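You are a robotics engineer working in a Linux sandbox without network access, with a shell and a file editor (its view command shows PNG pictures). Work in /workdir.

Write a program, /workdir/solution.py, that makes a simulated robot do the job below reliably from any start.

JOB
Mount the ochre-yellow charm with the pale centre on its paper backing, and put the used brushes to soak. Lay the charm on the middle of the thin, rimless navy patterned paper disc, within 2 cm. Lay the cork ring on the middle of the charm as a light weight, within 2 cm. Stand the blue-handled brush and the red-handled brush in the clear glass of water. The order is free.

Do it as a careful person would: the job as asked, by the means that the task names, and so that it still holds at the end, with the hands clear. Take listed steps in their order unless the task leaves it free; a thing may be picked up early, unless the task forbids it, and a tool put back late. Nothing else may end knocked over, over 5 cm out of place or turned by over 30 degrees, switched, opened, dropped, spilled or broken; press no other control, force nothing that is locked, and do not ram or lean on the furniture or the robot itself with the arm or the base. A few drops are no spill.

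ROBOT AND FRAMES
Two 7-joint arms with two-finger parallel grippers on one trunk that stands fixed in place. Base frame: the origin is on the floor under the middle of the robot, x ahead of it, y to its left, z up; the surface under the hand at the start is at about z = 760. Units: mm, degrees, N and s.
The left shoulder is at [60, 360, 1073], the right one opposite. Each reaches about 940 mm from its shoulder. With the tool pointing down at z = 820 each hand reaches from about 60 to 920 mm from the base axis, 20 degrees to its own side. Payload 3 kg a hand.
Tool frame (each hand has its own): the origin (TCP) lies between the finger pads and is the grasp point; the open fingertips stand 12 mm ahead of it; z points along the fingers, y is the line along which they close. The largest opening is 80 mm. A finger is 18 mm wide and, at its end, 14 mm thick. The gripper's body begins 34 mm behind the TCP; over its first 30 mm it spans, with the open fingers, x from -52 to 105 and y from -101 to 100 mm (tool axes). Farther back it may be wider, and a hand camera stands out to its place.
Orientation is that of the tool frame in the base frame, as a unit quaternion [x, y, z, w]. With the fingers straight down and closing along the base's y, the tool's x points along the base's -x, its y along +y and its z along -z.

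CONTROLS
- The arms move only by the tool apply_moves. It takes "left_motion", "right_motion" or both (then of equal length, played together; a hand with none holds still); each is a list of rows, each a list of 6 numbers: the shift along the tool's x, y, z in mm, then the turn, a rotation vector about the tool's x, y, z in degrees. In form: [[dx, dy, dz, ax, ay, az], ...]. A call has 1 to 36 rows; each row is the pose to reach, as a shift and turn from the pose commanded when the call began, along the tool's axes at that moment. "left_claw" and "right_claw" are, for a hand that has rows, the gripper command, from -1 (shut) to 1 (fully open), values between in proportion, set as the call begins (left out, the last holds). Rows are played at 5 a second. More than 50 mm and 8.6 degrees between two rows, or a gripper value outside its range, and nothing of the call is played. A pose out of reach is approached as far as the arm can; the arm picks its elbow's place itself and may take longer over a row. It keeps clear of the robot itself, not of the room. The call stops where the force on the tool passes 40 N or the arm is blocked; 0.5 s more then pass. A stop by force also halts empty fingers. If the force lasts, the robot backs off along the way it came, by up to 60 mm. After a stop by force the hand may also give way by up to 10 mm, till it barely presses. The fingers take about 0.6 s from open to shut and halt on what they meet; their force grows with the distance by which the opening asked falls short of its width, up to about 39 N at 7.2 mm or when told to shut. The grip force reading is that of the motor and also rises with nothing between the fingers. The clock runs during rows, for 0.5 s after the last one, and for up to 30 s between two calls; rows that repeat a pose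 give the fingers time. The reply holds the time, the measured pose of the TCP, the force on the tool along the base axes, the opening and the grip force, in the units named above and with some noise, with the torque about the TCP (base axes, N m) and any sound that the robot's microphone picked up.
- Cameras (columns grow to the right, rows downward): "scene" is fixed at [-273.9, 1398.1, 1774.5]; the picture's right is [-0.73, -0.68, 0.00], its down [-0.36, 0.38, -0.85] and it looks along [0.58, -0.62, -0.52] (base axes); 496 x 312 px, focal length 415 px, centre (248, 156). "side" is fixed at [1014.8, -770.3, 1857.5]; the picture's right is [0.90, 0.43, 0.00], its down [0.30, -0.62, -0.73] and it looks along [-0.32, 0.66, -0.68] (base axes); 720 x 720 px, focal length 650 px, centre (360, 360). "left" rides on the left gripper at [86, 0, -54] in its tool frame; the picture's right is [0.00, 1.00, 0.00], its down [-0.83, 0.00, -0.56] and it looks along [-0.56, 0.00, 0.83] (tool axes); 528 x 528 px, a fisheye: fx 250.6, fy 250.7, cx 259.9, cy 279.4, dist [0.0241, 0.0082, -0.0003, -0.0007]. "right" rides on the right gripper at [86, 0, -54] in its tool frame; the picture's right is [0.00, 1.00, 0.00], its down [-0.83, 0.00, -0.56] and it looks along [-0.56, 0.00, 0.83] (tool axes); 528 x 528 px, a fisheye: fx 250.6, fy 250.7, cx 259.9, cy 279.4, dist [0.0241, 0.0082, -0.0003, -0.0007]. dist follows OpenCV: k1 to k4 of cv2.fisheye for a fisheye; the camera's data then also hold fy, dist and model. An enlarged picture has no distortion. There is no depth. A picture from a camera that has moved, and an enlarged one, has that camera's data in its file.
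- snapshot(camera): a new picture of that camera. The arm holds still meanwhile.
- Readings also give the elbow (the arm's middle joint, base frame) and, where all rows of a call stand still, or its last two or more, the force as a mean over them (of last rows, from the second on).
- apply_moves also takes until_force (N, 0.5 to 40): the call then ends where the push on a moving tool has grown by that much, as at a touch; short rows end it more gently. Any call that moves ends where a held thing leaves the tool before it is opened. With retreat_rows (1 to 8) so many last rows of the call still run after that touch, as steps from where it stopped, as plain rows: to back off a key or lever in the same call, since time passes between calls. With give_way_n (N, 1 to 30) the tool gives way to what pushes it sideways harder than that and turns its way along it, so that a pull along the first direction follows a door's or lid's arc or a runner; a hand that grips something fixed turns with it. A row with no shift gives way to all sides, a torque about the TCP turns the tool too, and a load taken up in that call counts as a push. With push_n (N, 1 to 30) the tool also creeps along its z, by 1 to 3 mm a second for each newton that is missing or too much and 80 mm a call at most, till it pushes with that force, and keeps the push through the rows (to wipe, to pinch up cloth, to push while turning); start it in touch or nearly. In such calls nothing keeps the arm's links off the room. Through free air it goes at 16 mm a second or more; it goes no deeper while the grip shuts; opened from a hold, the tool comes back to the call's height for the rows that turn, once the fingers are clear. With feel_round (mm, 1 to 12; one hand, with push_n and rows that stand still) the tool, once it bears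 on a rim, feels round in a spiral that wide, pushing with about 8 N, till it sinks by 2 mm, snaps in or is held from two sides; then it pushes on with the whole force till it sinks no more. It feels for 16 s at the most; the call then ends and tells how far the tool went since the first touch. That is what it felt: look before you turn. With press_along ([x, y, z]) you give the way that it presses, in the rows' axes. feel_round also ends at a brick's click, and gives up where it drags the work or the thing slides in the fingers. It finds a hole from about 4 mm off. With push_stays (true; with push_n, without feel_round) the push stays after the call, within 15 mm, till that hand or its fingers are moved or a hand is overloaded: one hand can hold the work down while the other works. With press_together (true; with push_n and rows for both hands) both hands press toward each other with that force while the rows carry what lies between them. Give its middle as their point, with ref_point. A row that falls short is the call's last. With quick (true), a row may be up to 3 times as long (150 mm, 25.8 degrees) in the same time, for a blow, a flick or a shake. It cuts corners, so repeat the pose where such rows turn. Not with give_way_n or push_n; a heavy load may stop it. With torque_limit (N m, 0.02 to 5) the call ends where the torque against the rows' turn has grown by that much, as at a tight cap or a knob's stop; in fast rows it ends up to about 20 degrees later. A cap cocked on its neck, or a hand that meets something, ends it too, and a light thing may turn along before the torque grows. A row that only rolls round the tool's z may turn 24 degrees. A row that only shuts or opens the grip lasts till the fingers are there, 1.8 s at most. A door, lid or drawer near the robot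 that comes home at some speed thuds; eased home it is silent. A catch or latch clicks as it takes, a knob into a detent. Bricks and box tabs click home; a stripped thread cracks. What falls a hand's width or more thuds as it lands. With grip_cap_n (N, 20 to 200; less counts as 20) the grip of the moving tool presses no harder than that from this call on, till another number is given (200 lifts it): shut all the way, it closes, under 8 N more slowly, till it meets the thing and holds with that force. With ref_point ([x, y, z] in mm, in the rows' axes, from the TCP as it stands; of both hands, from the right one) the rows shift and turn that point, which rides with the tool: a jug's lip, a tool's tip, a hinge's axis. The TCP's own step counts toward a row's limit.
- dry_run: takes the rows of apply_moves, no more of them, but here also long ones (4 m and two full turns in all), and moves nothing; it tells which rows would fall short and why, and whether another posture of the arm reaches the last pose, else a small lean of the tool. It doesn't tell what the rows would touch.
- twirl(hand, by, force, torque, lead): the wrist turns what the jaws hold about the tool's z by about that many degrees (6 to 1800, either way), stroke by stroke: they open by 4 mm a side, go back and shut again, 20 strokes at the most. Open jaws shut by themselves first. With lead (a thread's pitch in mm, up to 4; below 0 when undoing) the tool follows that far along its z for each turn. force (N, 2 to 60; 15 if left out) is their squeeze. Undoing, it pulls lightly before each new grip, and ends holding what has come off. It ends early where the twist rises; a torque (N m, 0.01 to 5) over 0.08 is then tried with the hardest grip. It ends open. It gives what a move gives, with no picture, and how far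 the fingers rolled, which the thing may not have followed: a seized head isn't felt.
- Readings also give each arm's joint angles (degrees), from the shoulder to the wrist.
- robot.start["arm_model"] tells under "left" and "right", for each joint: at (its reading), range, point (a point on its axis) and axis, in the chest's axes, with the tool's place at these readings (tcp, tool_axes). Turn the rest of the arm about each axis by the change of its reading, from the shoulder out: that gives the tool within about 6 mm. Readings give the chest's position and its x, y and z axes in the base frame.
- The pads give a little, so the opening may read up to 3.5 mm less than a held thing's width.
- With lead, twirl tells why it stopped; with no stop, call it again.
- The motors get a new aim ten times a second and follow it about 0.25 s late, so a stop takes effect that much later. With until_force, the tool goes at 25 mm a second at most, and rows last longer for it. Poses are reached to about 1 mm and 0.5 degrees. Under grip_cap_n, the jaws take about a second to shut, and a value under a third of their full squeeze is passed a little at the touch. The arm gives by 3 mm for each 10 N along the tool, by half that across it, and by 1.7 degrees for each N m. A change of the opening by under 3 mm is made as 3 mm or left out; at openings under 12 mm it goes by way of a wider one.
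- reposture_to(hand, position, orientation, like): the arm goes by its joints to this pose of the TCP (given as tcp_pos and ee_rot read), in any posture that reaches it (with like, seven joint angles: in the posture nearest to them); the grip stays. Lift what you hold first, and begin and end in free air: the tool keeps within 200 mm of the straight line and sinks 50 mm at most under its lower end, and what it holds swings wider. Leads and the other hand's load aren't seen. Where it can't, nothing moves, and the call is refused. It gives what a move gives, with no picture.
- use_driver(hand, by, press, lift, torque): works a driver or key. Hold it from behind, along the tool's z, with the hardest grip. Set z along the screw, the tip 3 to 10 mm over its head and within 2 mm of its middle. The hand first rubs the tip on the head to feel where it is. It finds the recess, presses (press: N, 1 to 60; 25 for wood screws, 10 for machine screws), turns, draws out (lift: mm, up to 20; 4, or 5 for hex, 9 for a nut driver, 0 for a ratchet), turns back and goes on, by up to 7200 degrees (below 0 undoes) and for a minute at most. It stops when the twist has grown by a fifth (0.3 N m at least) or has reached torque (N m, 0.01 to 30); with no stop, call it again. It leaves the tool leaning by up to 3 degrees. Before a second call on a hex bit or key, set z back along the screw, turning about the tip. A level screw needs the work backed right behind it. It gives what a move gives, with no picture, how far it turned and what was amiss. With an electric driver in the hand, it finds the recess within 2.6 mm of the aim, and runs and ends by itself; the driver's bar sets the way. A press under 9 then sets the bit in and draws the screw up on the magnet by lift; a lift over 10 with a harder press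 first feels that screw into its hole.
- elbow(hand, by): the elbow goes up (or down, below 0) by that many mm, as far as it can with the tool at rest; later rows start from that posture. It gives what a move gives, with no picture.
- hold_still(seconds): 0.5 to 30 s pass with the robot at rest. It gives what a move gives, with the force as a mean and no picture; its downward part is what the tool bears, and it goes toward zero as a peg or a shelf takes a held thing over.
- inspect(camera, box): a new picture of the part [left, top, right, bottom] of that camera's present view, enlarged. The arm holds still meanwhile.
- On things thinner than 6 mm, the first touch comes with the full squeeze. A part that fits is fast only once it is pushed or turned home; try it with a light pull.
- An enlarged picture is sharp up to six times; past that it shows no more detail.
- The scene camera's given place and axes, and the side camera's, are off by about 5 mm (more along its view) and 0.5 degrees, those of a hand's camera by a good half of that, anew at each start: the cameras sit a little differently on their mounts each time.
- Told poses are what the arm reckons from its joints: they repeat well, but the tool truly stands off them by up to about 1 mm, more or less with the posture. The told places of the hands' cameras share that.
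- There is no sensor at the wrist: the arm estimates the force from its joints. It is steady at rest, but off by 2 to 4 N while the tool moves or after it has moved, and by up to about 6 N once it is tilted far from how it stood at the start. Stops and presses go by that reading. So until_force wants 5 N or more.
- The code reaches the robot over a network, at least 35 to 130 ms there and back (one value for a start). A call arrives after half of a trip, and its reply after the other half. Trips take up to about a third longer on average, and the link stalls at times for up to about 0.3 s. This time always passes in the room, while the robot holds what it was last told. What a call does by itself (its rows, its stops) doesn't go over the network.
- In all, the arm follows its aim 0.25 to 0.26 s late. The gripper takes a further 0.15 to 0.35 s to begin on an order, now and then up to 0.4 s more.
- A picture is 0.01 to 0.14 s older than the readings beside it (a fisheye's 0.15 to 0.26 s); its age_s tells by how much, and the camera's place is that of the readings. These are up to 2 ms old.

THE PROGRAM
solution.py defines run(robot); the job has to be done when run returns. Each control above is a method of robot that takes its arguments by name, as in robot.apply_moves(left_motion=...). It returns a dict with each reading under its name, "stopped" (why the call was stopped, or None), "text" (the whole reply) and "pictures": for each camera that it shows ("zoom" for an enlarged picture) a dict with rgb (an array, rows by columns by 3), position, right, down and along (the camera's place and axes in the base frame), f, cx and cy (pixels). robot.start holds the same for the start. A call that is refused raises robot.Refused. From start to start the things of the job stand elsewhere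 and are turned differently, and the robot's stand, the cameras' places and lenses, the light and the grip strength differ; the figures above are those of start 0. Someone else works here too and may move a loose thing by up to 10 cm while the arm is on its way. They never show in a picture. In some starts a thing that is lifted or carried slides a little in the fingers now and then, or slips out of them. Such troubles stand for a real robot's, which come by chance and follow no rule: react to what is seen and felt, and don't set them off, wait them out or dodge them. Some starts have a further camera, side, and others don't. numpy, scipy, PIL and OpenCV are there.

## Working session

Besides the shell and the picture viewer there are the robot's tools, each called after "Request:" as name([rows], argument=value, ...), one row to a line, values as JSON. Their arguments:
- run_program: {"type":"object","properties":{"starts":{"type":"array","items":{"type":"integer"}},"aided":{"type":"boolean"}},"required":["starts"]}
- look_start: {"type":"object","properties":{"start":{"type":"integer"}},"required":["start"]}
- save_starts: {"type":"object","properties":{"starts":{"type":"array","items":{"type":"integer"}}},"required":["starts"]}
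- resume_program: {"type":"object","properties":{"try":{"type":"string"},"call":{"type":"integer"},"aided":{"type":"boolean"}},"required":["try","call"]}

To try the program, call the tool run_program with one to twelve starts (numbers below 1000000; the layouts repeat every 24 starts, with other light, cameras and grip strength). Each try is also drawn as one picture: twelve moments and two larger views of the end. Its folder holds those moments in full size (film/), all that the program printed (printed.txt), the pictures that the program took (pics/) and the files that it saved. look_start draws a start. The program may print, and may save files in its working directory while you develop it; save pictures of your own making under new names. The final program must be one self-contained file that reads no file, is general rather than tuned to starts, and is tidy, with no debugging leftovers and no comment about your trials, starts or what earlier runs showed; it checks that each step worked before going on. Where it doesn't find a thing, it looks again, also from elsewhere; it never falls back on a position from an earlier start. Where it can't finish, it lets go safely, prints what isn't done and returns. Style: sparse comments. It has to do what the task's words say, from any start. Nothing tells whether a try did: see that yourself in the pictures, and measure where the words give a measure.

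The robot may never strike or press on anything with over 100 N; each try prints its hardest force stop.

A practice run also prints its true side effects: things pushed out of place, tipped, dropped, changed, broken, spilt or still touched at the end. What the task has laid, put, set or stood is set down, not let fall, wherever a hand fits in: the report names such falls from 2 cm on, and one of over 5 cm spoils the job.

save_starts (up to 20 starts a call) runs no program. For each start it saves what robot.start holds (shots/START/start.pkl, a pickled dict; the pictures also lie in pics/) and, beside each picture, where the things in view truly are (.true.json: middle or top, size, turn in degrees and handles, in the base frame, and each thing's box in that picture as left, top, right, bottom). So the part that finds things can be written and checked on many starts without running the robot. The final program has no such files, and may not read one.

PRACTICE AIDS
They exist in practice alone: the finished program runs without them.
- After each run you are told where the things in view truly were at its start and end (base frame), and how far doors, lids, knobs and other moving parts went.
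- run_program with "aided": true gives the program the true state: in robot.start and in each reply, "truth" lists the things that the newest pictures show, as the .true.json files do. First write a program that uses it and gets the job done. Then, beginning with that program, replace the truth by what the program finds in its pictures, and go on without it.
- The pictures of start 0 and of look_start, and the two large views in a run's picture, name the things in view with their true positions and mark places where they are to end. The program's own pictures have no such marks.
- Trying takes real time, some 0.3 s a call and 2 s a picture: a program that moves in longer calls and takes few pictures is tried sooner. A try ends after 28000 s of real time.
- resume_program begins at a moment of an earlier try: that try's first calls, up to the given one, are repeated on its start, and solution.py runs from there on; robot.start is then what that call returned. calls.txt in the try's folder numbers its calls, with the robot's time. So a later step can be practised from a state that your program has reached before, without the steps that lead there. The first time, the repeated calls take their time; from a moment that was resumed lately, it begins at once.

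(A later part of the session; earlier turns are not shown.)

```bash
cd /workdir/dev; sed -n 290,505p p4_job.py; cat log.py
```

```text
        self.failed.pop()
        hand.held, hand.grasp_tilt, hand.grasp_width = name, grasp[4], hand.width
        hand.load = (self.bench.outline(name) + [0, 0, self.table - TABLE] - hand.pos) @ hand.rot
        hand.load[:, 1] -= hand.load[:, 1] if name in BRUSHES else hand.load[:, 1].mean()
        hand.move(shifted(grasp, 35), 10)
        return hand, onward is not None

    def set_down(self, hand, pose):
        name = hand.held
        if hand.touch_down(pose) > 15:
            self.failed.append(pose)
            raise Trouble(f"the {name} met something on its way down")
        hand.let_go(GRIPS[name].release)
        hand.move(shifted(hand.pose, 40), 10)

    def note_load(self, hand):
        """Remember the held thing as lying under the hand, which is where to look for it next."""
        if hand.held in self.bench.things:
            middle = hand.pos + hand.rot @ hand.load.mean(0)
            self.bench.things[hand.held] = self.bench.things[hand.held]._replace(xy=middle[:2])

    def set_aside(self, hand):
        """Put the held thing down on a roomy, bare spot."""
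        name, obstacles = hand.held, self.bench.obstacles(hand.held)
        tilt, room = hand.grasp_tilt, 90
        if name in BRUSHES:
            tilt, room = np.clip(heading((hand.load[0] - hand.load[-1])[::2]), -20, 42), 130
        spots = []
        for x, y, yaw in product(range(300, 800, 40), range(-400, 401, 40), range(0, 360, 30)):
            pose = self.table_pose(hand, (x, y), yaw, tilt, GRIPS[name].lift)
            if 380 < distance(pose, hand.arm.shoulder) < 700:
                points = pose[:3] + hand.load[::9] @ axes(pose).T
                tight = ramp(obstacles.query(points, distance_upper_bound=room)[0].min(), room, 0)
                spots.append((8 * tight + 8 * ramp(self.bench.bare_round(points), 35, 0) + distance(pose, hand.pos) / 300
                              + abs(pose[3] - hand.pose[3]) / 200 + self.shunned(pose), pose))
        spots = cheapest((cost + pose_cost(obstacles, hand, pose, GRIPS[name].release), pose) for cost, pose in cheapest(spots)[:80])
        if not spots:
            raise Trouble(f"no room to put the {name} down")
        pose = spots[0][1]
        self.travel(hand, shifted(pose, 60))
        self.note_load(hand)
        self.set_down(hand, pose)
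        self.locate(name)

    def lay(self, name, base):
        self.require(name, base)
        if name == "charm" and min(self.bench.gap("ring", "charm"), self.bench.gap("ring", "disc")) < 52:
            self.set_aside(self.take("ring", lambda: self.round_grasps("ring", None))[0])
        hand, _ = self.take(name, lambda: self.round_grasps(name, base))
        for _ in range(4):
            options = self.lay_options(hand, hand.grasp_tilt, name, base, self.bench.obstacles(name, "charm", "disc"))
            beside = {"up": 45, "ahead": 25 + 0.9 * hand.grasp_tilt}
            options = cheapest((cost + abs(pose[3] - hand.pose[3]) / 200 + 0.5 * hand.arm.strain(shifted(pose, **beside)), pose)
                               for cost, pose in options)
            if not options:
                raise Trouble(f"the {base} is out of reach with this hold")
            pose = options[0][1]
            self.travel(hand, shifted(pose, **beside))
            view = hand.look()
            steady = self.unmoved(base, view, 6)
            if name == "ring":
                self.check_mount(view)
            if steady:
                break
        else:
            raise Trouble(f"the {base} does not stay where it was seen")
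        pose[:2] = self.bench.things[base].xy
        self.travel(hand, shifted(pose, 45))
        self.note_load(hand)
        self.set_down(hand, pose)
        self.review_stack(name)

    def check_mount(self, view):
        self.spot("disc", [view])
        if self.bench.gap("charm", "disc") > CENTRED:
            raise Trouble("the charm has left the middle of its disc")

    def review_stack(self, top):
        view = self.view_of(self.bench.things[top].xy, 120)
        for name in ("disc", "charm"):
            if name != top:
                self.spot(name, [view])
        if not self.spot(top, [view]):
            self.locate(top)

    def gauge_brush(self, hand, view):
        """Measure how the brush lies in the fingers now; tell how far its tip is from where it was."""
        tip, end = hand.load[[0, -1]]
        way = normalised(tip - end)
        reach = (tip - [0, 0, 9]) @ way
        origin = hand.pos - [0, 0, self.table - TABLE]
        pivot = origin + hand.rot @ (tip - reach * way)
        found = find_held_brush(hand.held, view, pivot, hand.rot @ way, hand.rot[:, 1], reach)
        if found is None:
            raise Trouble(f"the {hand.held} does not lie in the fingers as it should")
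        new_tip, way = (found[0] - origin) @ hand.rot, found[1] @ hand.rot
        hand.load = np.linspace(new_tip, new_tip - BRUSH * way, len(hand.load))
        return np.linalg.norm(new_tip - tip)

    def aim_brush(self, hand):
        """Bring the held brush upright over the glass; return the pose at which it stands."""
        for _ in range(5):
            tip, end = hand.load[[0, -1]]
            options = self.stand_options(hand, hand.held, tip, normalised(tip - end))
            options = cheapest((cost + abs(pose[3] - hand.pose[3]) / 300, pose) for cost, pose in options)
            if not options or options[0][0] > 9:
                raise Trouble(f"no clear way into the glass with this hold on the {hand.held}")
            pose, glass = options[0][1], self.bench.things["glass"].xy
            over = shifted(pose, OVER_GLASS)
            self.travel(hand, min((np.r_[shifted(over, 15, aside=aside)[:4], max(over[4], -12)] for aside in (60, -60)),
                                  key=hand.arm.strain))
            if not self.unmoved("glass", hand.look(), 6):
                if self.bench.standing:
                    self.review_glass()
                continue
            self.travel(hand, over)
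            if self.gauge_brush(hand, hand.look()) < 7:
                pose[:3] += np.r_[self.bench.things["glass"].xy - glass, 0] + axes(pose) @ (tip - hand.load[0])
                return pose
        raise Trouble(f"the {hand.held} could not be lined up with the glass")

    def soak(self, name):
        self.require(name, "glass")
        hand, ready = self.take(name, lambda: self.brush_grasps(name))
        if not ready:
            self.set_aside(hand)
            return
        self.gauge_brush(hand, hand.look())
        for _ in range(3):
            pose = self.aim_brush(hand)
            hand.move(shifted(pose, OVER_GLASS - 5))
            if hand.touch_down(pose) < 12:
                break
            self.failed.append(pose)
            hand.move(shifted(pose, OVER_GLASS), 10)
        else:
            raise Trouble(f"the {name} does not go down into the glass")
        self.note_load(hand)
        hand.let_go(GRIPS[name].release)
        hand.move(hand.pose - np.r_[45 * hand.rot[:, 2], 0, 0], 10)
        self.review_glass()

    def review_glass(self):
        """See which brushes stand in the glass."""
        held = [hand.held for hand in self.hands]
        for _ in range(2):
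            views = [self.view_of(self.bench.things["glass"].xy, 240, aside) for aside in (60, -60)]
            seen = self.spot("glass", views)
            found = {name: find_standing(name, views, self.bench.things["glass"].xy) for name in BRUSHES if name not in held}
            self.bench.standing = {name: ends for name, ends in found.items() if ends}
            if seen or self.bench.standing:
                return
            self.locate("glass")

    def recover(self):
        """Leave both hands empty and clear of the table."""
        for hand in self.hands:
            lost = hand.held if not hand.holds() else None
            if lost:
                self.note_load(hand)
                hand.let_go(GRIPS[lost].release)
            if hand.pos[2] < TABLE + 60:
                hand.move(shifted(hand.pose, TABLE + 70 - hand.pos[2]), 10)
            if hand.held:
                self.set_aside(hand)
            if lost in BRUSHES and self.bench.gap(lost, "glass") < 150:
                self.review_glass()
            if lost and lost not in self.bench.standing:
                self.locate(lost)

    # The order of work

    def undone(self, within=CENTRED):
        steps = [name for name, base in (("charm", "disc"), ("ring", "charm")) if self.bench.gap(name, base) > within]
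        return steps + [name for name in BRUSHES if name not in self.bench.standing]

    def attempt(self, action, *arguments):
        try:
            action(*arguments)
            return True
        except (Trouble, self.robot.Refused) as trouble:
            print(f"{action.__name__}: {trouble}")
            return False

    def review(self):
        if "ring" in self.bench.things:
            self.review_stack("ring")

    def work(self):
        tries = dict.fromkeys(GRIPS, 0)
        reviewed = False
        while True:
            undone = self.undone()
            steps = [name for name in undone if tries[name] < TRIES and not (name == "ring" and "charm" in undone)]
            if not steps and reviewed:
                return
            reviewed = not steps
            if not steps:
                done = self.attempt(self.review)
            else:
                name = steps[0]
                tries[name] += 1
                done = self.attempt(self.soak, name) if name in BRUSHES else self.attempt(self.lay, name, "disc" if name == "charm" else "charm")
            if not done:
                any(self.attempt(self.recover) for _ in range(3))
                if any(hand.held for hand in self.hands):
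                    return


def run(robot):
    job = Job(robot)
    job.survey()
    job.work()
    job.attempt(job.make_way, None)
    undone = job.undone(18)
    print("Not done: " + ", ".join(undone) if undone else "All done.")


# ---- development logging ----
import pickle, time as _time
np.set_printoptions(suppress=True, precision=1, linewidth=220)
_N = {'charm': 'ochre-inked charm', 'disc': 'navy backing disc', 'ring': 'cork ring', 'glass': 'rinsing glass', 'blue brush': 'flat glue brush', 'red brush': 'paint brush'}
_F = open('log.txt', 'w'); _print = print
def print(*a):
    _print(*a, file=_F)
    if not str(a[0]).startswith((' ', 'plan', 'survey', 'standing', 'cpu', '!!')): _print(*a)
_T, _D, _last = {}, [], {}
class _Proxy:
    def __init__(s, r): s._r = r; s.start = r.start; s.Refused = r.Refused; s.n = 0
    def __getattr__(s, k):
        def f(**kw):
            r = getattr(s._r, k)(**kw); s.n += 1; _last['n'] = s.n
            if k == 'dry_run' and 'short' in r['text']: print('   dry', r['text'][:230])
            if k in ('elbow', 'reposture_to'): print('  ', k, r[kw['hand'] + '_joint angles'])
            if k == 'apply_moves':
                ex = [l for l in r['text'].split('\n') if not l.startswith(('left', 'right', 'chest', 't:')) and 'as much as was asked' not in l]
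                if ex: print('!! ', s.n, ex)
            if k == 'snapshot':
                for t in r.get('truth', []): _T[t['name']] = t
            return r
        return f
def _wrap(cls, name, after):
    old = getattr(cls, name)
    def new(self, *a, **k):
        r = old(self, *a, **k); after(self, r, *a, **k); return r
    new.__name__ = name
    setattr(cls, name, new)
def _tr(n):
    t = _T.get(_N[n]); return '' if not t else f"true {t['centre']} yaw {t['yaw']} tilt {t.get('tilt')}"
def _look(h, v):
    _D.append(dict(hand=h.name, pose=h.pose.copy(), pos=h.pos, rot=h.rot, width=h.width, mount=h.mount, held=h.held, load=None if h.load is None else h.load.copy(), call=_last['n'], truth=dict(_T)))
    print('  look', len(_D) - 1, h.held or '', _tr(h.held) if h.held else '')
_wrap(Hand, 'look', _look)
_wrap(Hand, 'glide', lambda h, r, g, step, **k: print('   ', _last['n'], h.name, g, 'err', h.pose - g, 'w', h.width, h.joints.round().astype(int), 'STOP' if r else ''))
_wrap(Hand, 'grip', lambda h, r, o, **k: print('  grip', o, h.width))
_wrap(Hand, 'touch_down', lambda h, r, p: print('  touch', h.held, round(r, 1)))
_wrap(Job, 'spot', lambda j, r, n, *a, **k: print('  spot', n, r and (r.xy, round(r.heading), r.foot, round(r.score, 2)), _tr(n)))
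_wrap(Job, 'survey', lambda j, r: print('survey', round(j.table, 1), {n: (t.xy, round(t.heading), round(t.score, 2)) for n, t in j.bench.things.items()}))
_wrap(Job, 'survey', lambda j, r: pickle.dump({h.name: h.mount for h in j.hands}, open('mounts.pkl', 'wb')))
_wrap(Job, 'first_in_reach', lambda j, r, o: print('plan', r[0].name, r[1], r[2]))
_wrap(Job, 'review_glass', lambda j, r: print('standing', j.bench.standing))
def _g(j, r, h, v):
    t = _T.get(_N[h.held]); m = h.pos + h.rot @ h.load.mean(0); w = h.rot @ normalised(h.load[0] - h.load[-1])
    print('  gauge', round(r, 1), h.load[0], round(heading((h.load[0] - h.load[-1])[::2]), 1), *(('err', m - t['centre'], round(abs(np.degrees(np.arcsin(w[2]))) - t['tilt'], 1)) if t else ()))
_wrap(Job, 'gauge_brush', _g)
_run = run
def run(robot):
    t = _time.process_time()
    try: _run(_Proxy(robot))
    finally:
        pickle.dump(_D, open('looks.pkl', 'wb')); print('cpu', round(_time.process_time() - t)); _F.close()
```

```bash
cd /workdir/dev; cat sh.sh ev.sh lk.py; ./ev.sh 013; ls ../runs | tail -8
```

```text
#!/bin/bash
# sh.sh run [from to]
sed 's/array//g; s/  */ /g; s/\[ /[/g; s/ \]/]/g' /workdir/runs/$1/log.txt | cut -c1-${W:-200} | cat -n | sed 's/^ *//; s/\t/ /' | sed -n "${2:-1},${3:-9999}p"
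#!/bin/bash
# events of a batch
for d in /workdir/runs/$1_start*; do r=$(basename $d); echo == $r; W=${W:-170} /workdir/dev/sh.sh $r | grep -vE '^[0-9]+ *$|^[0-9]+  ?([0-9]+ (left|right)|look|spot|grip|touch|gauge|survey|cpu|\.)' | sed -E "s/standing.*blue.*red.*/standing both/; s/standing \{'(\w+).*/standing \1/; s/; the commanded.*//; s/; another posture.*//; s/\(1 is at the shoulder\)//" | head -${H:-30}; done
import pickle,glob,json,os
from sol import *
np.set_printoptions(suppress=True,precision=2,linewidth=200)
N={'charm': 'ochre-inked charm', 'disc': 'navy backing disc', 'ring': 'cork ring', 'glass': 'rinsing glass', 'blue brush': 'flat glue brush', 'red brush': 'paint brush'}
def looks(run):
    d=glob.glob(f'/workdir/runs/{run}')[0]
    D=pickle.load(open(d+'/looks.pkl','rb'))
    P=[p for p in sorted(glob.glob(d+'/pics/*.png'),key=lambda p:int(os.path.basename(p).split('_')[0])) if not os.path.basename(p).startswith('000_')]
    for x,p in zip(D,P): x['file']=p
    M={x['hand']:x['mount'] for x in D}
    if os.path.exists(d+'/mounts.pkl'): M=pickle.load(open(d+'/mounts.pkl','rb'))
    for x in D: x['mount']=M[x['hand']]
    if len(P)!=len(D): print('mismatch',run,len(P),len(D))
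    return D
def view(x):
    pic=json.load(open(x['file'][:-4]+'.json')); pic['rgb']=cv2.imread(x['file'])[...,::-1]
    return View(pic,x['hand'],x['pos'],x['rot'],x['width'],x['mount'],x['load'])
if __name__=='__main__':
    import sys
    from mont import mont
    D=looks(sys.argv[1]); I=list(map(int,sys.argv[2:]))
    mont([cv2.imread(D[i]['file']) for i in I],min(3,len(I)),'m.png')
== 013_start12
28 plan right [652.7 -65.4 772.9 80. 0.] [719.5 22.5 774.9 80. 0.]
58 plan right [464. 205.5 772.9 120. 0.] [719.2 22.8 783.4 120. 0.]
89 plan right [542.1 -172.6 774.6 116.8 20.] [295.2 -232.3 885.9 195. -48.]
124 standing blue
126 plan left [318.8 127.2 774.8 -136.2 30.] [302.8 -245.9 887.1 -165. -38.]
159 standing both
168 All done.
== 013_start16
29 plan left [781.5 113.7 773. -110. 0.] [649.1 36.4 775. -110. 0.]
59 plan right [386.2 146.9 773. 90. 0.] [649.7 32.8 783.5 90. 0.]
89 plan right [610.7 -77.9 774.7 113.2 20.] [397.1 -362.3 886. 165. -48.]
124 standing blue
125 plan right [422.8 -72.6 774.7 166.6 20.] [398. -378.4 886. 165. -48.]
139 soak: the fingers did not close on the red brush
141 plan right [400.7 -67.6 774.7 166.6 20.] [398. -378.4 886. 165. -48.]
145 plan right [373. -118.9 774.7 168.3 20.] [398. -378.4 886. 165. -48.]
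178 standing both
188 All done.
== 013_start18
29 plan left [579.2 168.2 774.5 -30. 15.] [580. 56.3 776.5 -30. 15.]
57 plan left [451.6 163.6 774.5 -30. 15.] [580.1 57.1 785. -30. 15.]
66 plan left [517.9 171.6 774.5 -30. 15.] [580.1 57.1 785. -30. 15.]
97 plan right [650.6 -23.3 774.8 86.5 20.] [298.6 -112.8 886.1 210. -48.]
132 standing blue
134 plan right [511.8 -194.2 775. -71.8 30.] [310.6 -124.4 887.2 210. -38.]
169 standing both
179 All done.
== 013_start23
29 plan left [724.7 54.1 772.9 -80. 0.] [685.1 -58.5 774.9 -80. 0.]
61 plan right [323.4 229. 772.9 60. 0.] [685.9 -58.8 783.4 60. 0.]
91 plan right [583.9 -265.1 774.8 -119.1 30.] [371.4 -306. 887.1 165. -38.]
126 standing blue
127 plan right [473.4 40.3 774.6 79.5 20.] [381.9 -293.3 885.9 165. -48.]
161 standing both
170 All done.
== 013_start28
29 plan left [606.6 85.6 773.1 -130. 0.] [653.2 110. 775.1 -130. 0.]
58 plan right [324.4 342.6 773.1 110. 0.] [653.1 108.7 783.6 110. 0.]
66  dry right hand would fall short: row 5, 6, 7 (row 5: the arm would meet the other arm; short by 24.0 mm and 28.0 degrees
67 plan right [279.6 423.1 774.5 90. -15.] [653.1 108.7 785. 90. -15.]
98 plan right [545.1 -110.1 775. 102.4 30.] None
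125 plan left [503.7 94.6 775. -30.1 30.] [356.9 -348.3 887.3 -120. -38.]
160 standing blue
162 plan left [375.8 -87.2 775. -149.8 30.] [350.4 -338.5 887.3 -120. -38.]
192  reposture_to [-36.8, -14.6, 7.4, 130.6, -1.6, 83.7, -9.8]
198 standing both
206 plan left [666.3 116.8 773.1 -70. 0.] [653. 110.5 783.6 -70. 0.]
225 lay: the charm has left the middle of its disc
235 plan left [667.1 115.3 773.1 -110. 0.] [653.1 109.9 775.1 -110. 0.]
240 plan left [653.9 110.3 773.1 -110. 0.] [653.1 109.9 775.1 -110. 0.]
266 plan left [540.1 0.4 773.1 -100. 0.] [653.5 110.6 783.6 -100. 0.]
304 All done.
== 013_start34
29 plan left [754.7 -6.6 772.2 -50. 0.] [781.4 75. 774.2 -50. 0.]
58 plan left [613.3 261.4 772.2 -70. 0.] [781.3 72.2 782.7 -70. 0.]
93 plan right [682.4 -79.8 773.9 1.2 20.] [543.6 -391.5 885.1 90. -48.]
101 plan right [638.6 -130.3 774.1 0.4 30.] [535.6 -391.2 886.3 105. -38.]
133 standing blue
134 plan right [485.4 -66.6 773.9 74.7 20.] None
148 !! 161 ['stopped in row 8 (right hand): the held thing left the tool
150 soak: the red brush slipped out of the fingers
156 plan right [479.3 -86. 773.9 -95.3 20.] [517.2 -419.8 885.1 150. -48.]
173 !! 187 ['heard: thud', 'stopped in row 4 (right hand): the held thing left the tool
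175 soak: the red brush slipped out of the fingers
182 standing blue
186 plan right [591. -293.5 773.9 8.8 20.] [515.3 -421.4 885.1 150. -48.]
220 standing both
230 All done.
012_start23
012_start3
013_start12
013_start16
013_start18
013_start23
013_start28
013_start34
```

```bash
cd /workdir/dev; W=190 ./sh.sh 013_start34 93 232; ls ../runs/013_start34 ../runs/013_start34/film | head -40
```

```text
93 plan right [682.4 -79.8 773.9 1.2 20.] [543.6 -391.5 885.1 90. -48.]
94  106 right [682.4 -79.8 910. 1.2 20.] err [0.1 -0.5 0.5 -0. 0.2] w 25.8 [12 47 16 71 -4 82 24] 
95  107 right [682.4 -79.8 873.9 1.2 20.] err [-0. 0.7 -0.1 -0.1 -0.2] w 25.8 [12 50 16 72 -4 78 24] 
96  look 20 
97  spot blue brush (([653.5, -80.]), -179, 0.0, 0.99) true [653.0, -80.0, 764.0] yaw -179.0 tilt 0
98  110 right [683.5 -79.4 813.9 1.2 20.] err [-0.6 0.4 -0.3 -0.1 -0.3] w 25.8 [13 55 14 71 -5 73 24] 
99  look 21 
100  spot blue brush (([608.6, -130.5]), -180, 0.0, 1.0) true [609.0, -131.0, 764.0] yaw -180.0 tilt 0
101 plan right [638.6 -130.3 774.1 0.4 30.] [535.6 -391.2 886.3 105. -38.]
102  114 right [638.6 -130.3 874.1 0.4 30.] err [0.9 -0.8 0.6 0.3 0.3] w 25.8 [7 45 16 80 -1 85 21] 
103  look 22 
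104  spot blue brush (([609.5, -130.6]), -180, 0.0, 0.99) true [609.0, -131.0, 764.0] yaw -180.0 tilt 0
105  117 right [639.5 -130.4 814.1 0.4 30.] err [0. 0.5 0. -0.2 -0.1] w 25.8 [7 51 16 80 -2 79 21] 
106  look 23 
107  spot blue brush (([609.1, -130.3]), -180, 0.0, 0.99) true [609.0, -131.0, 764.0] yaw -180.0 tilt 0
108  120 right [639.5 -130.4 780.1 0.4 30.] err [0. -0.5 -0.3 0.3 0.] w 25.8 [8 54 15 79 -3 77 21] 
109  121 right [639.5 -130.4 762.1 0.4 30.] err [-0.1 -0.4 13. 0.3 0.] w 25.8 [8 55 15 78 -3 76 21] STOP
110  touch None 1.0
111  122 right [639.5 -130.4 775.7 0.4 30.] err [-0.1 -0.5 -0.6 -0.2 0.] w 25.8 [7 55 15 79 -3 76 21] 
112  grip 0 5.3
113  125 right [639.5 -130.4 810.1 0.4 30.] err [0.6 0. 0.2 -0.2 0.] w 5.7 [7 51 16 80 -2 79 21] 
114  look 24 blue brush true [610.0, -130.0, 795.0] yaw -180.0 tilt 9
115  gauge 4.3 [95. -0. 67.5] 30.0 err [4. -0.4 4.3] -9.0
116  129 right [595. -381. 998.8 105. -12.] err [1.1 -0.4 -0.6 -0.2 -0.3] w 5.3 [-29 5 24 123 11 56 -117] 
117  look 25 blue brush true [600.0, -395.0, 962.0] yaw -75.0 tilt 52
118  spot glass (([542.9, -420.7]), 0, 0.0, 0.75) true [544.0, -421.0, 803.0] yaw -78.0 tilt 0
119  132 right [537. -396.5 983.8 105. -38.] err [-0.4 -0.4 0.5 0.3 0.3] w 5.3 [-36 6 20 125 31 73 -136] 
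120  look 26 blue brush true [536.0, -395.0, 946.0] yaw -77.0 tilt 77
121  gauge 3.5 [98. 0. 69.2] 30.0 err [0.7 -3. 7.] -9.4
122  135 right [536. -395. 982.1 105. -38.] err [0.3 0.4 -0.2 -0.1 -0.1] w 5.3 [-36 6 20 126 32 72 -137] 
123  136 right [536. -395. 888.1 105. -38.] err [0.6 -0.1 4.3 -0.1 -0.] w 5.3 [-34 16 20 128 32 61 -141] STOP
124  137 right [536. -395. 888.1 105. -38.] err [-0.1 0. 4.2 -0.1 -0.] w 5.3 [-34 16 20 128 32 61 -141] STOP
125  touch blue brush 10.2
126  grip 22 22.4
127  140 right [543.1 -421.8 927.7 104.9 -38.] err [-0.5 -0. 0.2 0. 0.] w 22.4 [-36 14 18 125 30 67 -140] 
128  141 right [539.5 -339.4 1000. 44.9 20.] err [0.1 -0.2 -0.1 0.2 -0.4] w 22.4 [-24 2 31 125 -14 69 -31] 
129  look 27 
130  144 right [624.3 -424.1 1000. 45.1 20.] err [0. -0.9 -0.7 -0.1 0.3] w 22.4 [-26 17 26 107 -22 74 -36] 
131  look 28 
132  spot glass (([545.9, -421.3]), 0, 0.0, 0.68) true [544.0, -421.0, 803.0] yaw -78.0 tilt 0
133 standing {'blue brush': (([540.9, -411.3, 768.]), ([531.9, -371.3, 943.3]))}
134 plan right [485.4 -66.6 773.9 74.7 20.] None
135  148 right [485.4 -66.6 910. 74.7 20.] err [0.7 0.6 0.6 -0.1 0.] w 26.2 [-2 22 42 120 -28 65 -17] 
136  149 right [485.4 -66.6 873.9 74.7 20.] err [-0.3 0.1 0.5 -0.1 0.] w 26.2 [0 26 40 120 -32 62 -15] 
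137  look 29 
138  spot red brush (([483.7, -70.6]), 75, 0.0, 0.99) true [484.0, -71.0, 764.0] yaw 75.0 tilt 0
139  152 right [485.3 -64.8 873.9 74.7 20.] err [-0.3 -0.2 -0.3 -0.1 0.] w 26.2 [0 26 40 120 -32 62 -14] 
140  153 right [485.3 -64.8 813.9 74.7 20.] err [0.1 0.5 -0.1 0.4 0.1] w 26.2 [2 34 37 119 -38 58 -10] 
141  look 30 
142  spot red brush (([483.9, -70.]), 75, 0.0, 1.0) true [484.0, -71.0, 764.0] yaw 75.0 tilt 0
143  156 right [485.3 -64.8 779.9 74.7 20.] err [0.1 0.1 -0.3 -0.2 -0.5] w 26.2 [4 38 34 118 -41 54 -8] 
144  157 right [485.3 -64.8 761.9 74.7 20.] err [0.5 -0.2 12.7 -0.3 -0.] w 26.2 [4 39 34 118 -42 54 -7] STOP
145  touch None 0.7
146  158 right [485.3 -64.8 775.2 74.7 20.] err [-0.4 -0.3 -0.6 0.3 -0.1] w 26.2 [4 38 34 118 -42 54 -8] 
147  grip 0 6.8
148 !! 161 ['stopped in row 8 (right hand): the held thing left the tool; the commanded pose is now the measured one']
149  161 right [485.3 -64.8 809.6 74.7 20.] err [-0. 0. -0.7 -0.3 -0.] w 0.0 [3 34 36 119 -38 57 -10] STOP
150 soak: the red brush slipped out of the fingers
151  grip 22 22.0
152  164 right [485.3 -64.9 830. 74.4 20.] err [0. 0. -0.1 0. 0.] w 22.0 [2 31 37 119 -36 58 -11] 
153  165 right [440.9 -0.7 960. 74.4 20.] err [-0.1 -0.2 -0.2 -0.1 -0.1] w 22.0 [3 19 46 116 -23 72 -14] 
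154  look 31 
155  spot red brush (([484.1, -68.6]), 75, 0.0, 0.99) true [484.0, -68.0, 764.0] yaw 75.0 tilt 0
156 plan right [479.3 -86. 773.9 -95.3 20.] [517.2 -419.8 885.1 150. -48.]
157  170 right [479.3 -86. 910. -95.3 20.] err [-0. 0. 0.4 0.3 0.2] w 25.8 [-1 5 33 143 34 24 96] 
158  171 right [479.3 -86. 873.9 -95.3 20.] err [0.3 -0.1 0.2 -0.1 -0.3] w 25.8 [0 12 32 143 33 18 96] 
159  look 32 
160  spot red brush (([484.5, -69.4]), 75, 0.0, 0.99) true [484.0, -68.0, 764.0] yaw 75.0 tilt 0
161  174 right [479.7 -86.7 813.9 -95.3 20.] err [0.1 0.5 -0.5 -0.2 0.2] w 25.8 [1 23 32 142 33 8 92] 
162  look 33 
163  spot red brush (([484.5, -69.2]), 75, 0.0, 0.99) true [484.0, -68.0, 764.0] yaw 75.0 tilt 0
164  177 right [479.7 -86.7 779.9 -95.3 20.] err [-0.2 -0.6 0.4 0.2 -0.1] w 25.8 [2 29 31 140 33 4 90] 
165  178 right [479.7 -86.7 761.9 -95.3 20.] err [-0.3 -0.3 12.5 0.2 -0.2] w 25.8 [2 30 30 140 32 4 90] STOP
166  touch None 0.5
167  179 right [479.7 -86.7 775. -95.3 20.] err [0.7 -0.2 0.7 -0.3 -0.1] w 25.8 [2 30 31 140 33 3 90] 
168  grip 0 6.1
169  182 right [479.7 -86.7 809.4 -95.3 20.] err [0.5 0.2 -0.6 0.2 -0.2] w 6.1 [2 24 30 141 33 9 92] 
170  look 34 red brush true [482.0, -66.0, 797.0] yaw 85.0 tilt 2
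171  gauge 2.0 [97.9 -0. 48.5] 20.4 err [-0.3 -2.1 0.2] -1.4
172  185 right [480.1 -86.5 1000. -95. 19.8] err [-1. 0.6 0.6 -0.1 0.1] w 6.1 [1 -8 30 141 33 39 101] 
173 !! 187 ['heard: thud', 'stopped in row 4 (right hand): the held thing left the tool; the commanded pose is now the measured one']
174  187 right [618.3 -442. 1000. 60. -12.] err [-45.6 116.6 -0.5 -50.6 10.5] w 0.0 [-10 -1 14 132 1 48 -6] STOP
175 soak: the red brush slipped out of the fingers
176  grip 22 22.0
177  190 right [590.5 -353.2 1000. 9.3 20.] err [0.3 -0.4 0.4 -0. -0.1] w 22.0 [-10 13 12 110 -5 77 -5] 
178  look 35 
179  193 right [609.9 -471.6 1000. 9.3 20.] err [-0.4 -0.4 0.2 0.1 -0.1] w 22.0 [-16 17 7 104 -9 78 -15] 
180  look 36 
181  spot glass (([544., -423.]), 0, 0.0, 0.72) true [544.0, -421.0, 803.0] yaw -78.0 tilt 0
182 standing {'blue brush': (([544., -413., 768.]), ([530.3, -371.3, 942.6]))}
183  196 right [604.3 -259.2 960. 9.4 20.] err [-0.4 0.3 0.6 0. 0.4] w 22.0 [-3 20 14 106 -4 75 4] 
184  look 37 
185  spot red brush (([549. , -292.6]), 179, 0.0, 0.98) true [547.0, -293.0, 764.0] yaw 179.0 tilt 90
186 plan right [591. -293.5 773.9 8.8 20.] [515.3 -421.4 885.1 150. -48.]
187  200 right [591. -293.5 873.9 8.8 20.] err [0.3 0.1 -0.1 0.2 -0.1] w 25.8 [-4 25 12 114 -6 62 2] 
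188  look 38 
189  spot red brush (([548.6, -292.5]), 179, 0.0, 0.99) true [547.0, -293.0, 764.0] yaw 179.0 tilt 90
190  203 right [590.6 -293.4 813.9 8.8 20.] err [0. -0.2 -0.3 -0.2 0.] w 25.8 [-3 31 11 114 -8 56 4] 
191  look 39 
192  spot red brush (([548.1, -292.5]), 179, 0.0, 1.0) true [547.0, -293.0, 764.0] yaw 179.0 tilt 90
193  206 right [590.6 -293.4 779.9 8.8 20.] err [0.3 -0.2 0. 0.1 -0.] w 25.8 [-4 36 12 113 -10 53 5] 
194  207 right [590.6 -293.4 761.9 8.8 20.] err [0.3 -0.1 12.6 0.1 -0.] w 25.8 [-4 36 12 112 -10 52 5] STOP
195  touch None 0.6
196  208 right [590.6 -293.4 775.1 8.8 20.] err [0.3 -0.1 -0.6 0.1 -0.] w 25.8 [-4 36 12 112 -10 52 5] 
197  grip 0 4.6
198  211 right [590.6 -293.4 809.5 8.8 20.] err [0.3 0.1 0.8 0. -0.] w 4.6 [-5 32 12 113 -9 56 4] 
199  look 40 red brush true [547.0, -300.0, 799.0] yaw -171.0 tilt 90
200  gauge 2.4 [121.4 -0. 55.7] 20.0 err [1.3 0.1 0.3] -90.0
201  214 right [590.9 -293.3 970. 8.8 20.] err [-0.4 0.4 -0.2 -0. -0.] w 4.6 [-6 16 14 111 -4 74 1] 
202  216 right [543.3 -368.3 1014.6 150. -12.] err [-0.5 0. -0.3 -0.3 0.1] w 4.6 [-11 -1 8 127 6 65 -156] 
203  look 41 red brush true [570.0, -384.0, 982.0] yaw -30.0 tilt 90
204  spot glass (([540.4, -420.6]), 0, 0.0, 0.79) true [544.0, -421.0, 803.0] yaw -78.0 tilt 0
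205  219 right [513.3 -420.3 999.6 150. -48.] err [0.2 0.1 0.3 -0.1 -0.] w 4.6 [-17 18 4 106 12 102 -165] 
206  look 42 red brush true [519.0, -423.0, 955.0] yaw -30.0 tilt 90
207  gauge 0.0 [121.4 0. 55.7] 20.0 err [-0.2 -0.2 1.] -22.1
208  222 right [509.7 -417.9 994.6 150. -48.] err [0.3 0.2 0.3 -0. 0.1] w 4.6 [-17 18 4 107 12 101 -165] 
209  223 right [509.7 -417.9 900.6 150. -48.] err [-0.8 0.1 0.1 -0.1 -0.3] w 4.6 [-17 26 4 110 11 91 -167] 
210  224 right [509.7 -417.9 882.6 150. -48.] err [-0.8 0.6 14. -0.1 -0.2] w 4.6 [-17 26 5 110 11 90 -167] STOP
211  touch red brush 2.0
212  grip 22 21.7
213  227 right [537.9 -434.3 926.6 149.9 -48.1] err [0.4 -0.2 -0.5 0.3 -0.2] w 21.7 [-18 29 4 102 10 97 -166] 
214  228 right [538.3 -434.5 940. 150.2 -48.3] err [-0.1 0.1 0.3 0. 0.] w 21.7 [-18 27 4 101 10 98 -166] 
215  230 right [515.7 -343. 1000. 60.2 20.] err [-0.4 0.1 0.3 0.4 -0.3] w 21.7 [-12 -4 20 133 -16 64 -45] 
216  look 43 
217  233 right [619.7 -402.2 1000. 60.6 20.] err [-0.6 -0.3 -0.3 0. 0.2] w 21.7 [-14 12 16 113 -22 68 -48] 
218  look 44 
219  spot glass (([546.2, -421.]), 0, 0.0, 0.76) true [544.0, -421.0, 803.0] yaw -78.0 tilt 0
220 standing {'blue brush': (([541.2, -411. , 768.]), ([528.9, -372.1, 943.3])), 'red brush': (([561.2, -441. , 768.]), ([478.4, -384.7, 917.6]))}
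221  236 right [400. -560. 1080. -20. 20.] err [-0.7 1.2 0.8 -0.1 0.1] w 21.7 [-29 -15 0 131 -3 84 -8] 
222  238 left [783.6 127. 910. 80.2 20.] err [1. 0.4 1.5 0. 0.1] w 74.1 [10 48 5 71 19 61 85] 
223  239 left [783.6 127. 880. 80.2 20.] err [0.3 0.5 -0.4 0. 0.1] w 74.1 [10 51 5 71 19 58 84] 
224  look 45 
225  spot disc None true [780.0, 75.0, 760.0] yaw 22.0 tilt 0
226  spot charm None true [783.0, 81.0, 765.0] yaw -15.0 tilt 1
227  spot ring (([782.2, 70.8]), 0, 8.0, 0.87) true [782.0, 71.0, 775.0] yaw 50.0 tilt 1
228  242 left [783.9 127.6 910. 80.2 20.1] err [0.2 -0.1 0.5 0.1 0.1] w 74.1 [10 49 5 70 19 62 85] 
229  244 left [400. 560. 1080. 20. 20.] err [-0.6 2. -0.3 0.1 -0.1] w 74.1 [-18 -15 -10 131 -5 84 -6] 
230 All done.
231 cpu 59
../runs/013_start34:
calls.txt
film
film.png
log.txt
looks.pkl
mounts.pkl
pics
printed.txt
solution.py

../runs/013_start34/film:
00_0s.png
01_22s.png
02_41s.png
03_68s.png
04_114s.png
05_144s.png
06_172s.png
07_219s.png
08_272s.png
09_344s.png
10_405s.png
11_485s.png
```

```bash
cd /workdir/dev; cat t12.py; grep -h "gauge" ../runs/0{09,10,11,12,13}_*/log.txt | wc -l; for d in ../runs/0{08,09,10,11,12,13}_*; do grep -B1 "gauge" $d/log.txt | grep look | awk -v d=$(basename $d) '{printf "%s %s z=%s t=%s; ", (NR==1?d:""), $3, $8, $NF} END{print ""}'; done | cut -c1-230
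```

```text
from lk import *
import sys
for d in sorted(sum((glob.glob(f'../runs/{p}_*') for p in sys.argv[1:]),[])):
    run=os.path.basename(d); D=looks(run); prev=None
    for i,x in enumerate(D):
        if not x['held']: prev=None; continue
        t=x['truth'][N[x['held']]]; c=(np.array(t['centre'])-x['pos'])@x['rot']
        tl=t['tilt']+x['pose'][4] if x['held'] in BRUSHES else t['tilt']
        if x['held'] in BRUSHES:
            if prev is not None and (np.linalg.norm(c-prev[0])>3): print(run,i,x['held'],prev[0].round(),round(prev[1]),'->',c.round(),round(tl),t['tilt'])
        else:
            w=np.array(t['centre'])-x['pos']
            if x['held']=='charm': w[:2]-=8.5*unit(t['yaw']+90)
            if np.hypot(*w[:2])>3.5 or t['tilt']>3 or abs(w[2]+11)>3: print(run,i,x['held'],w.round(),t['tilt'])
        prev=c,tl
136









011_start1 blue z=800.0] t=1;  blue z=956.0] t=67;  red z=799.0] t=1;  red z=956.0] t=67; 
011_start2 blue z=799.0] t=1;  blue z=954.0] t=67;  red z=800.0] t=1;  red z=954.0] t=67; 
011_start3 blue z=798.0] t=2;  blue z=954.0] t=68;  red z=800.0] t=2;  red z=957.0] t=67; 
011_start4 blue z=799.0] t=1;  blue z=791.0] t=163;  blue z=956.0] t=114;  red z=798.0] t=0;  red z=798.0] t=1;  red z=953.0] t=68; 
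011_start5 blue z=797.0] t=1;  blue z=954.0] t=68;  red z=798.0] t=1;  red z=955.0] t=67; 
011_start6 blue z=800.0] t=1;  blue z=954.0] t=68;  red z=795.0] t=1;  red z=953.0] t=68; 
011_start7 blue z=794.0] t=1;  blue z=950.0] t=70;  blue z=955.0] t=67;  red z=799.0] t=1;  red z=797.0] t=135;  red z=954.0] t=106; 
011_start8 blue z=798.0] t=2;  blue z=955.0] t=67;  red z=799.0] t=1;  red z=956.0] t=68; 
012_start10 blue z=799.0] t=0;  blue z=799.0] t=1;  blue z=954.0] t=68;  red z=797.0] t=1;  red z=953.0] t=68; 
012_start12 blue z=798.0] t=1;  blue z=953.0] t=69;  red z=799.0] t=1;  red z=955.0] t=68; 
012_start13 blue z=798.0] t=1;  blue z=954.0] t=68;  red z=799.0] t=1;  red z=799.0] t=0;  red z=954.0] t=67; 
012_start16 blue z=799.0] t=1;  blue z=954.0] t=68;  red z=800.0] t=1;  red z=955.0] t=67;  red z=952.0] t=89;  red z=954.0] t=67; 
012_start17 blue z=800.0] t=1;  blue z=798.0] t=45;  blue z=952.0] t=76;  red z=799.0] t=1;  red z=955.0] t=68; 
012_start18 blue z=798.0] t=1;  blue z=955.0] t=68;  red z=798.0] t=0;  red z=800.0] t=90;  red z=953.0] t=90;  red z=959.0] t=90;  red z=953.0] t=90;  red z=953.0] t=90;  red z=966.0] t=90;  red z=800.0] t=91;  red z=956.0] t=90;
012_start19 blue z=798.0] t=2;  blue z=953.0] t=69;  red z=797.0] t=1;  red z=954.0] t=68; 
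012_start20 blue z=799.0] t=1;  blue z=797.0] t=1;  blue z=955.0] t=68;  red z=799.0] t=1;  red z=955.0] t=67; 
012_start21 blue z=799.0] t=1;  blue z=954.0] t=69;  red z=799.0] t=1;  red z=955.0] t=68; 
012_start23 blue z=799.0] t=2;  blue z=955.0] t=67;  red z=800.0] t=1;  red z=955.0] t=68; 
012_start3 blue z=799.0] t=4;  blue z=955.0] t=67;  red z=797.0] t=0;  red z=942.0] t=86;  red z=956.0] t=67; 
013_start12 blue z=798.0] t=1;  blue z=953.0] t=67;  red z=799.0] t=1;  red z=952.0] t=68; 
013_start16 blue z=798.0] t=1;  blue z=953.0] t=68;  red z=798.0] t=1;  red z=954.0] t=68; 
013_start18 blue z=799.0] t=0;  blue z=955.0] t=67;  red z=799.0] t=1;  red z=955.0] t=67; 
013_start23 blue z=798.0] t=1;  blue z=956.0] t=67;  red z=798.0] t=0;  red z=954.0] t=67; 
013_start28 blue z=799.0] t=0;  blue z=954.0] t=68;  red z=798.0] t=1;  red z=955.0] t=67; 
013_start34 blue z=795.0] t=9;  blue z=946.0] t=77;  red z=797.0] t=2;  red z=799.0] t=90;  red z=955.0] t=90; grep: ../runs/009_*/log.txt: No such file or directory
grep: ../runs/010_*/log.txt: No such file or directory
grep: ../runs/008_start0/log.txt: No such file or directory
grep: ../runs/009_start11/log.txt: No such file or directory
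grep: ../runs/009_start14/log.txt: No such file or directory
grep: ../runs/009_start22/log.txt: No such file or directory
grep: ../runs/009_start9/log.txt: No such file or directory
grep: ../runs/010_start14/log.txt: No such file or directory
grep: ../runs/010_start15/log.txt: No such file or directory
grep: ../runs/010_start22/log.txt: No such file or directory
grep: ../runs/010_start9/log.txt: No such file or directory
```

```bash
cd /workdir/dev; python3 lk.py 013_start34 24 25 26 40 41 42
```

```text
(no output)
```

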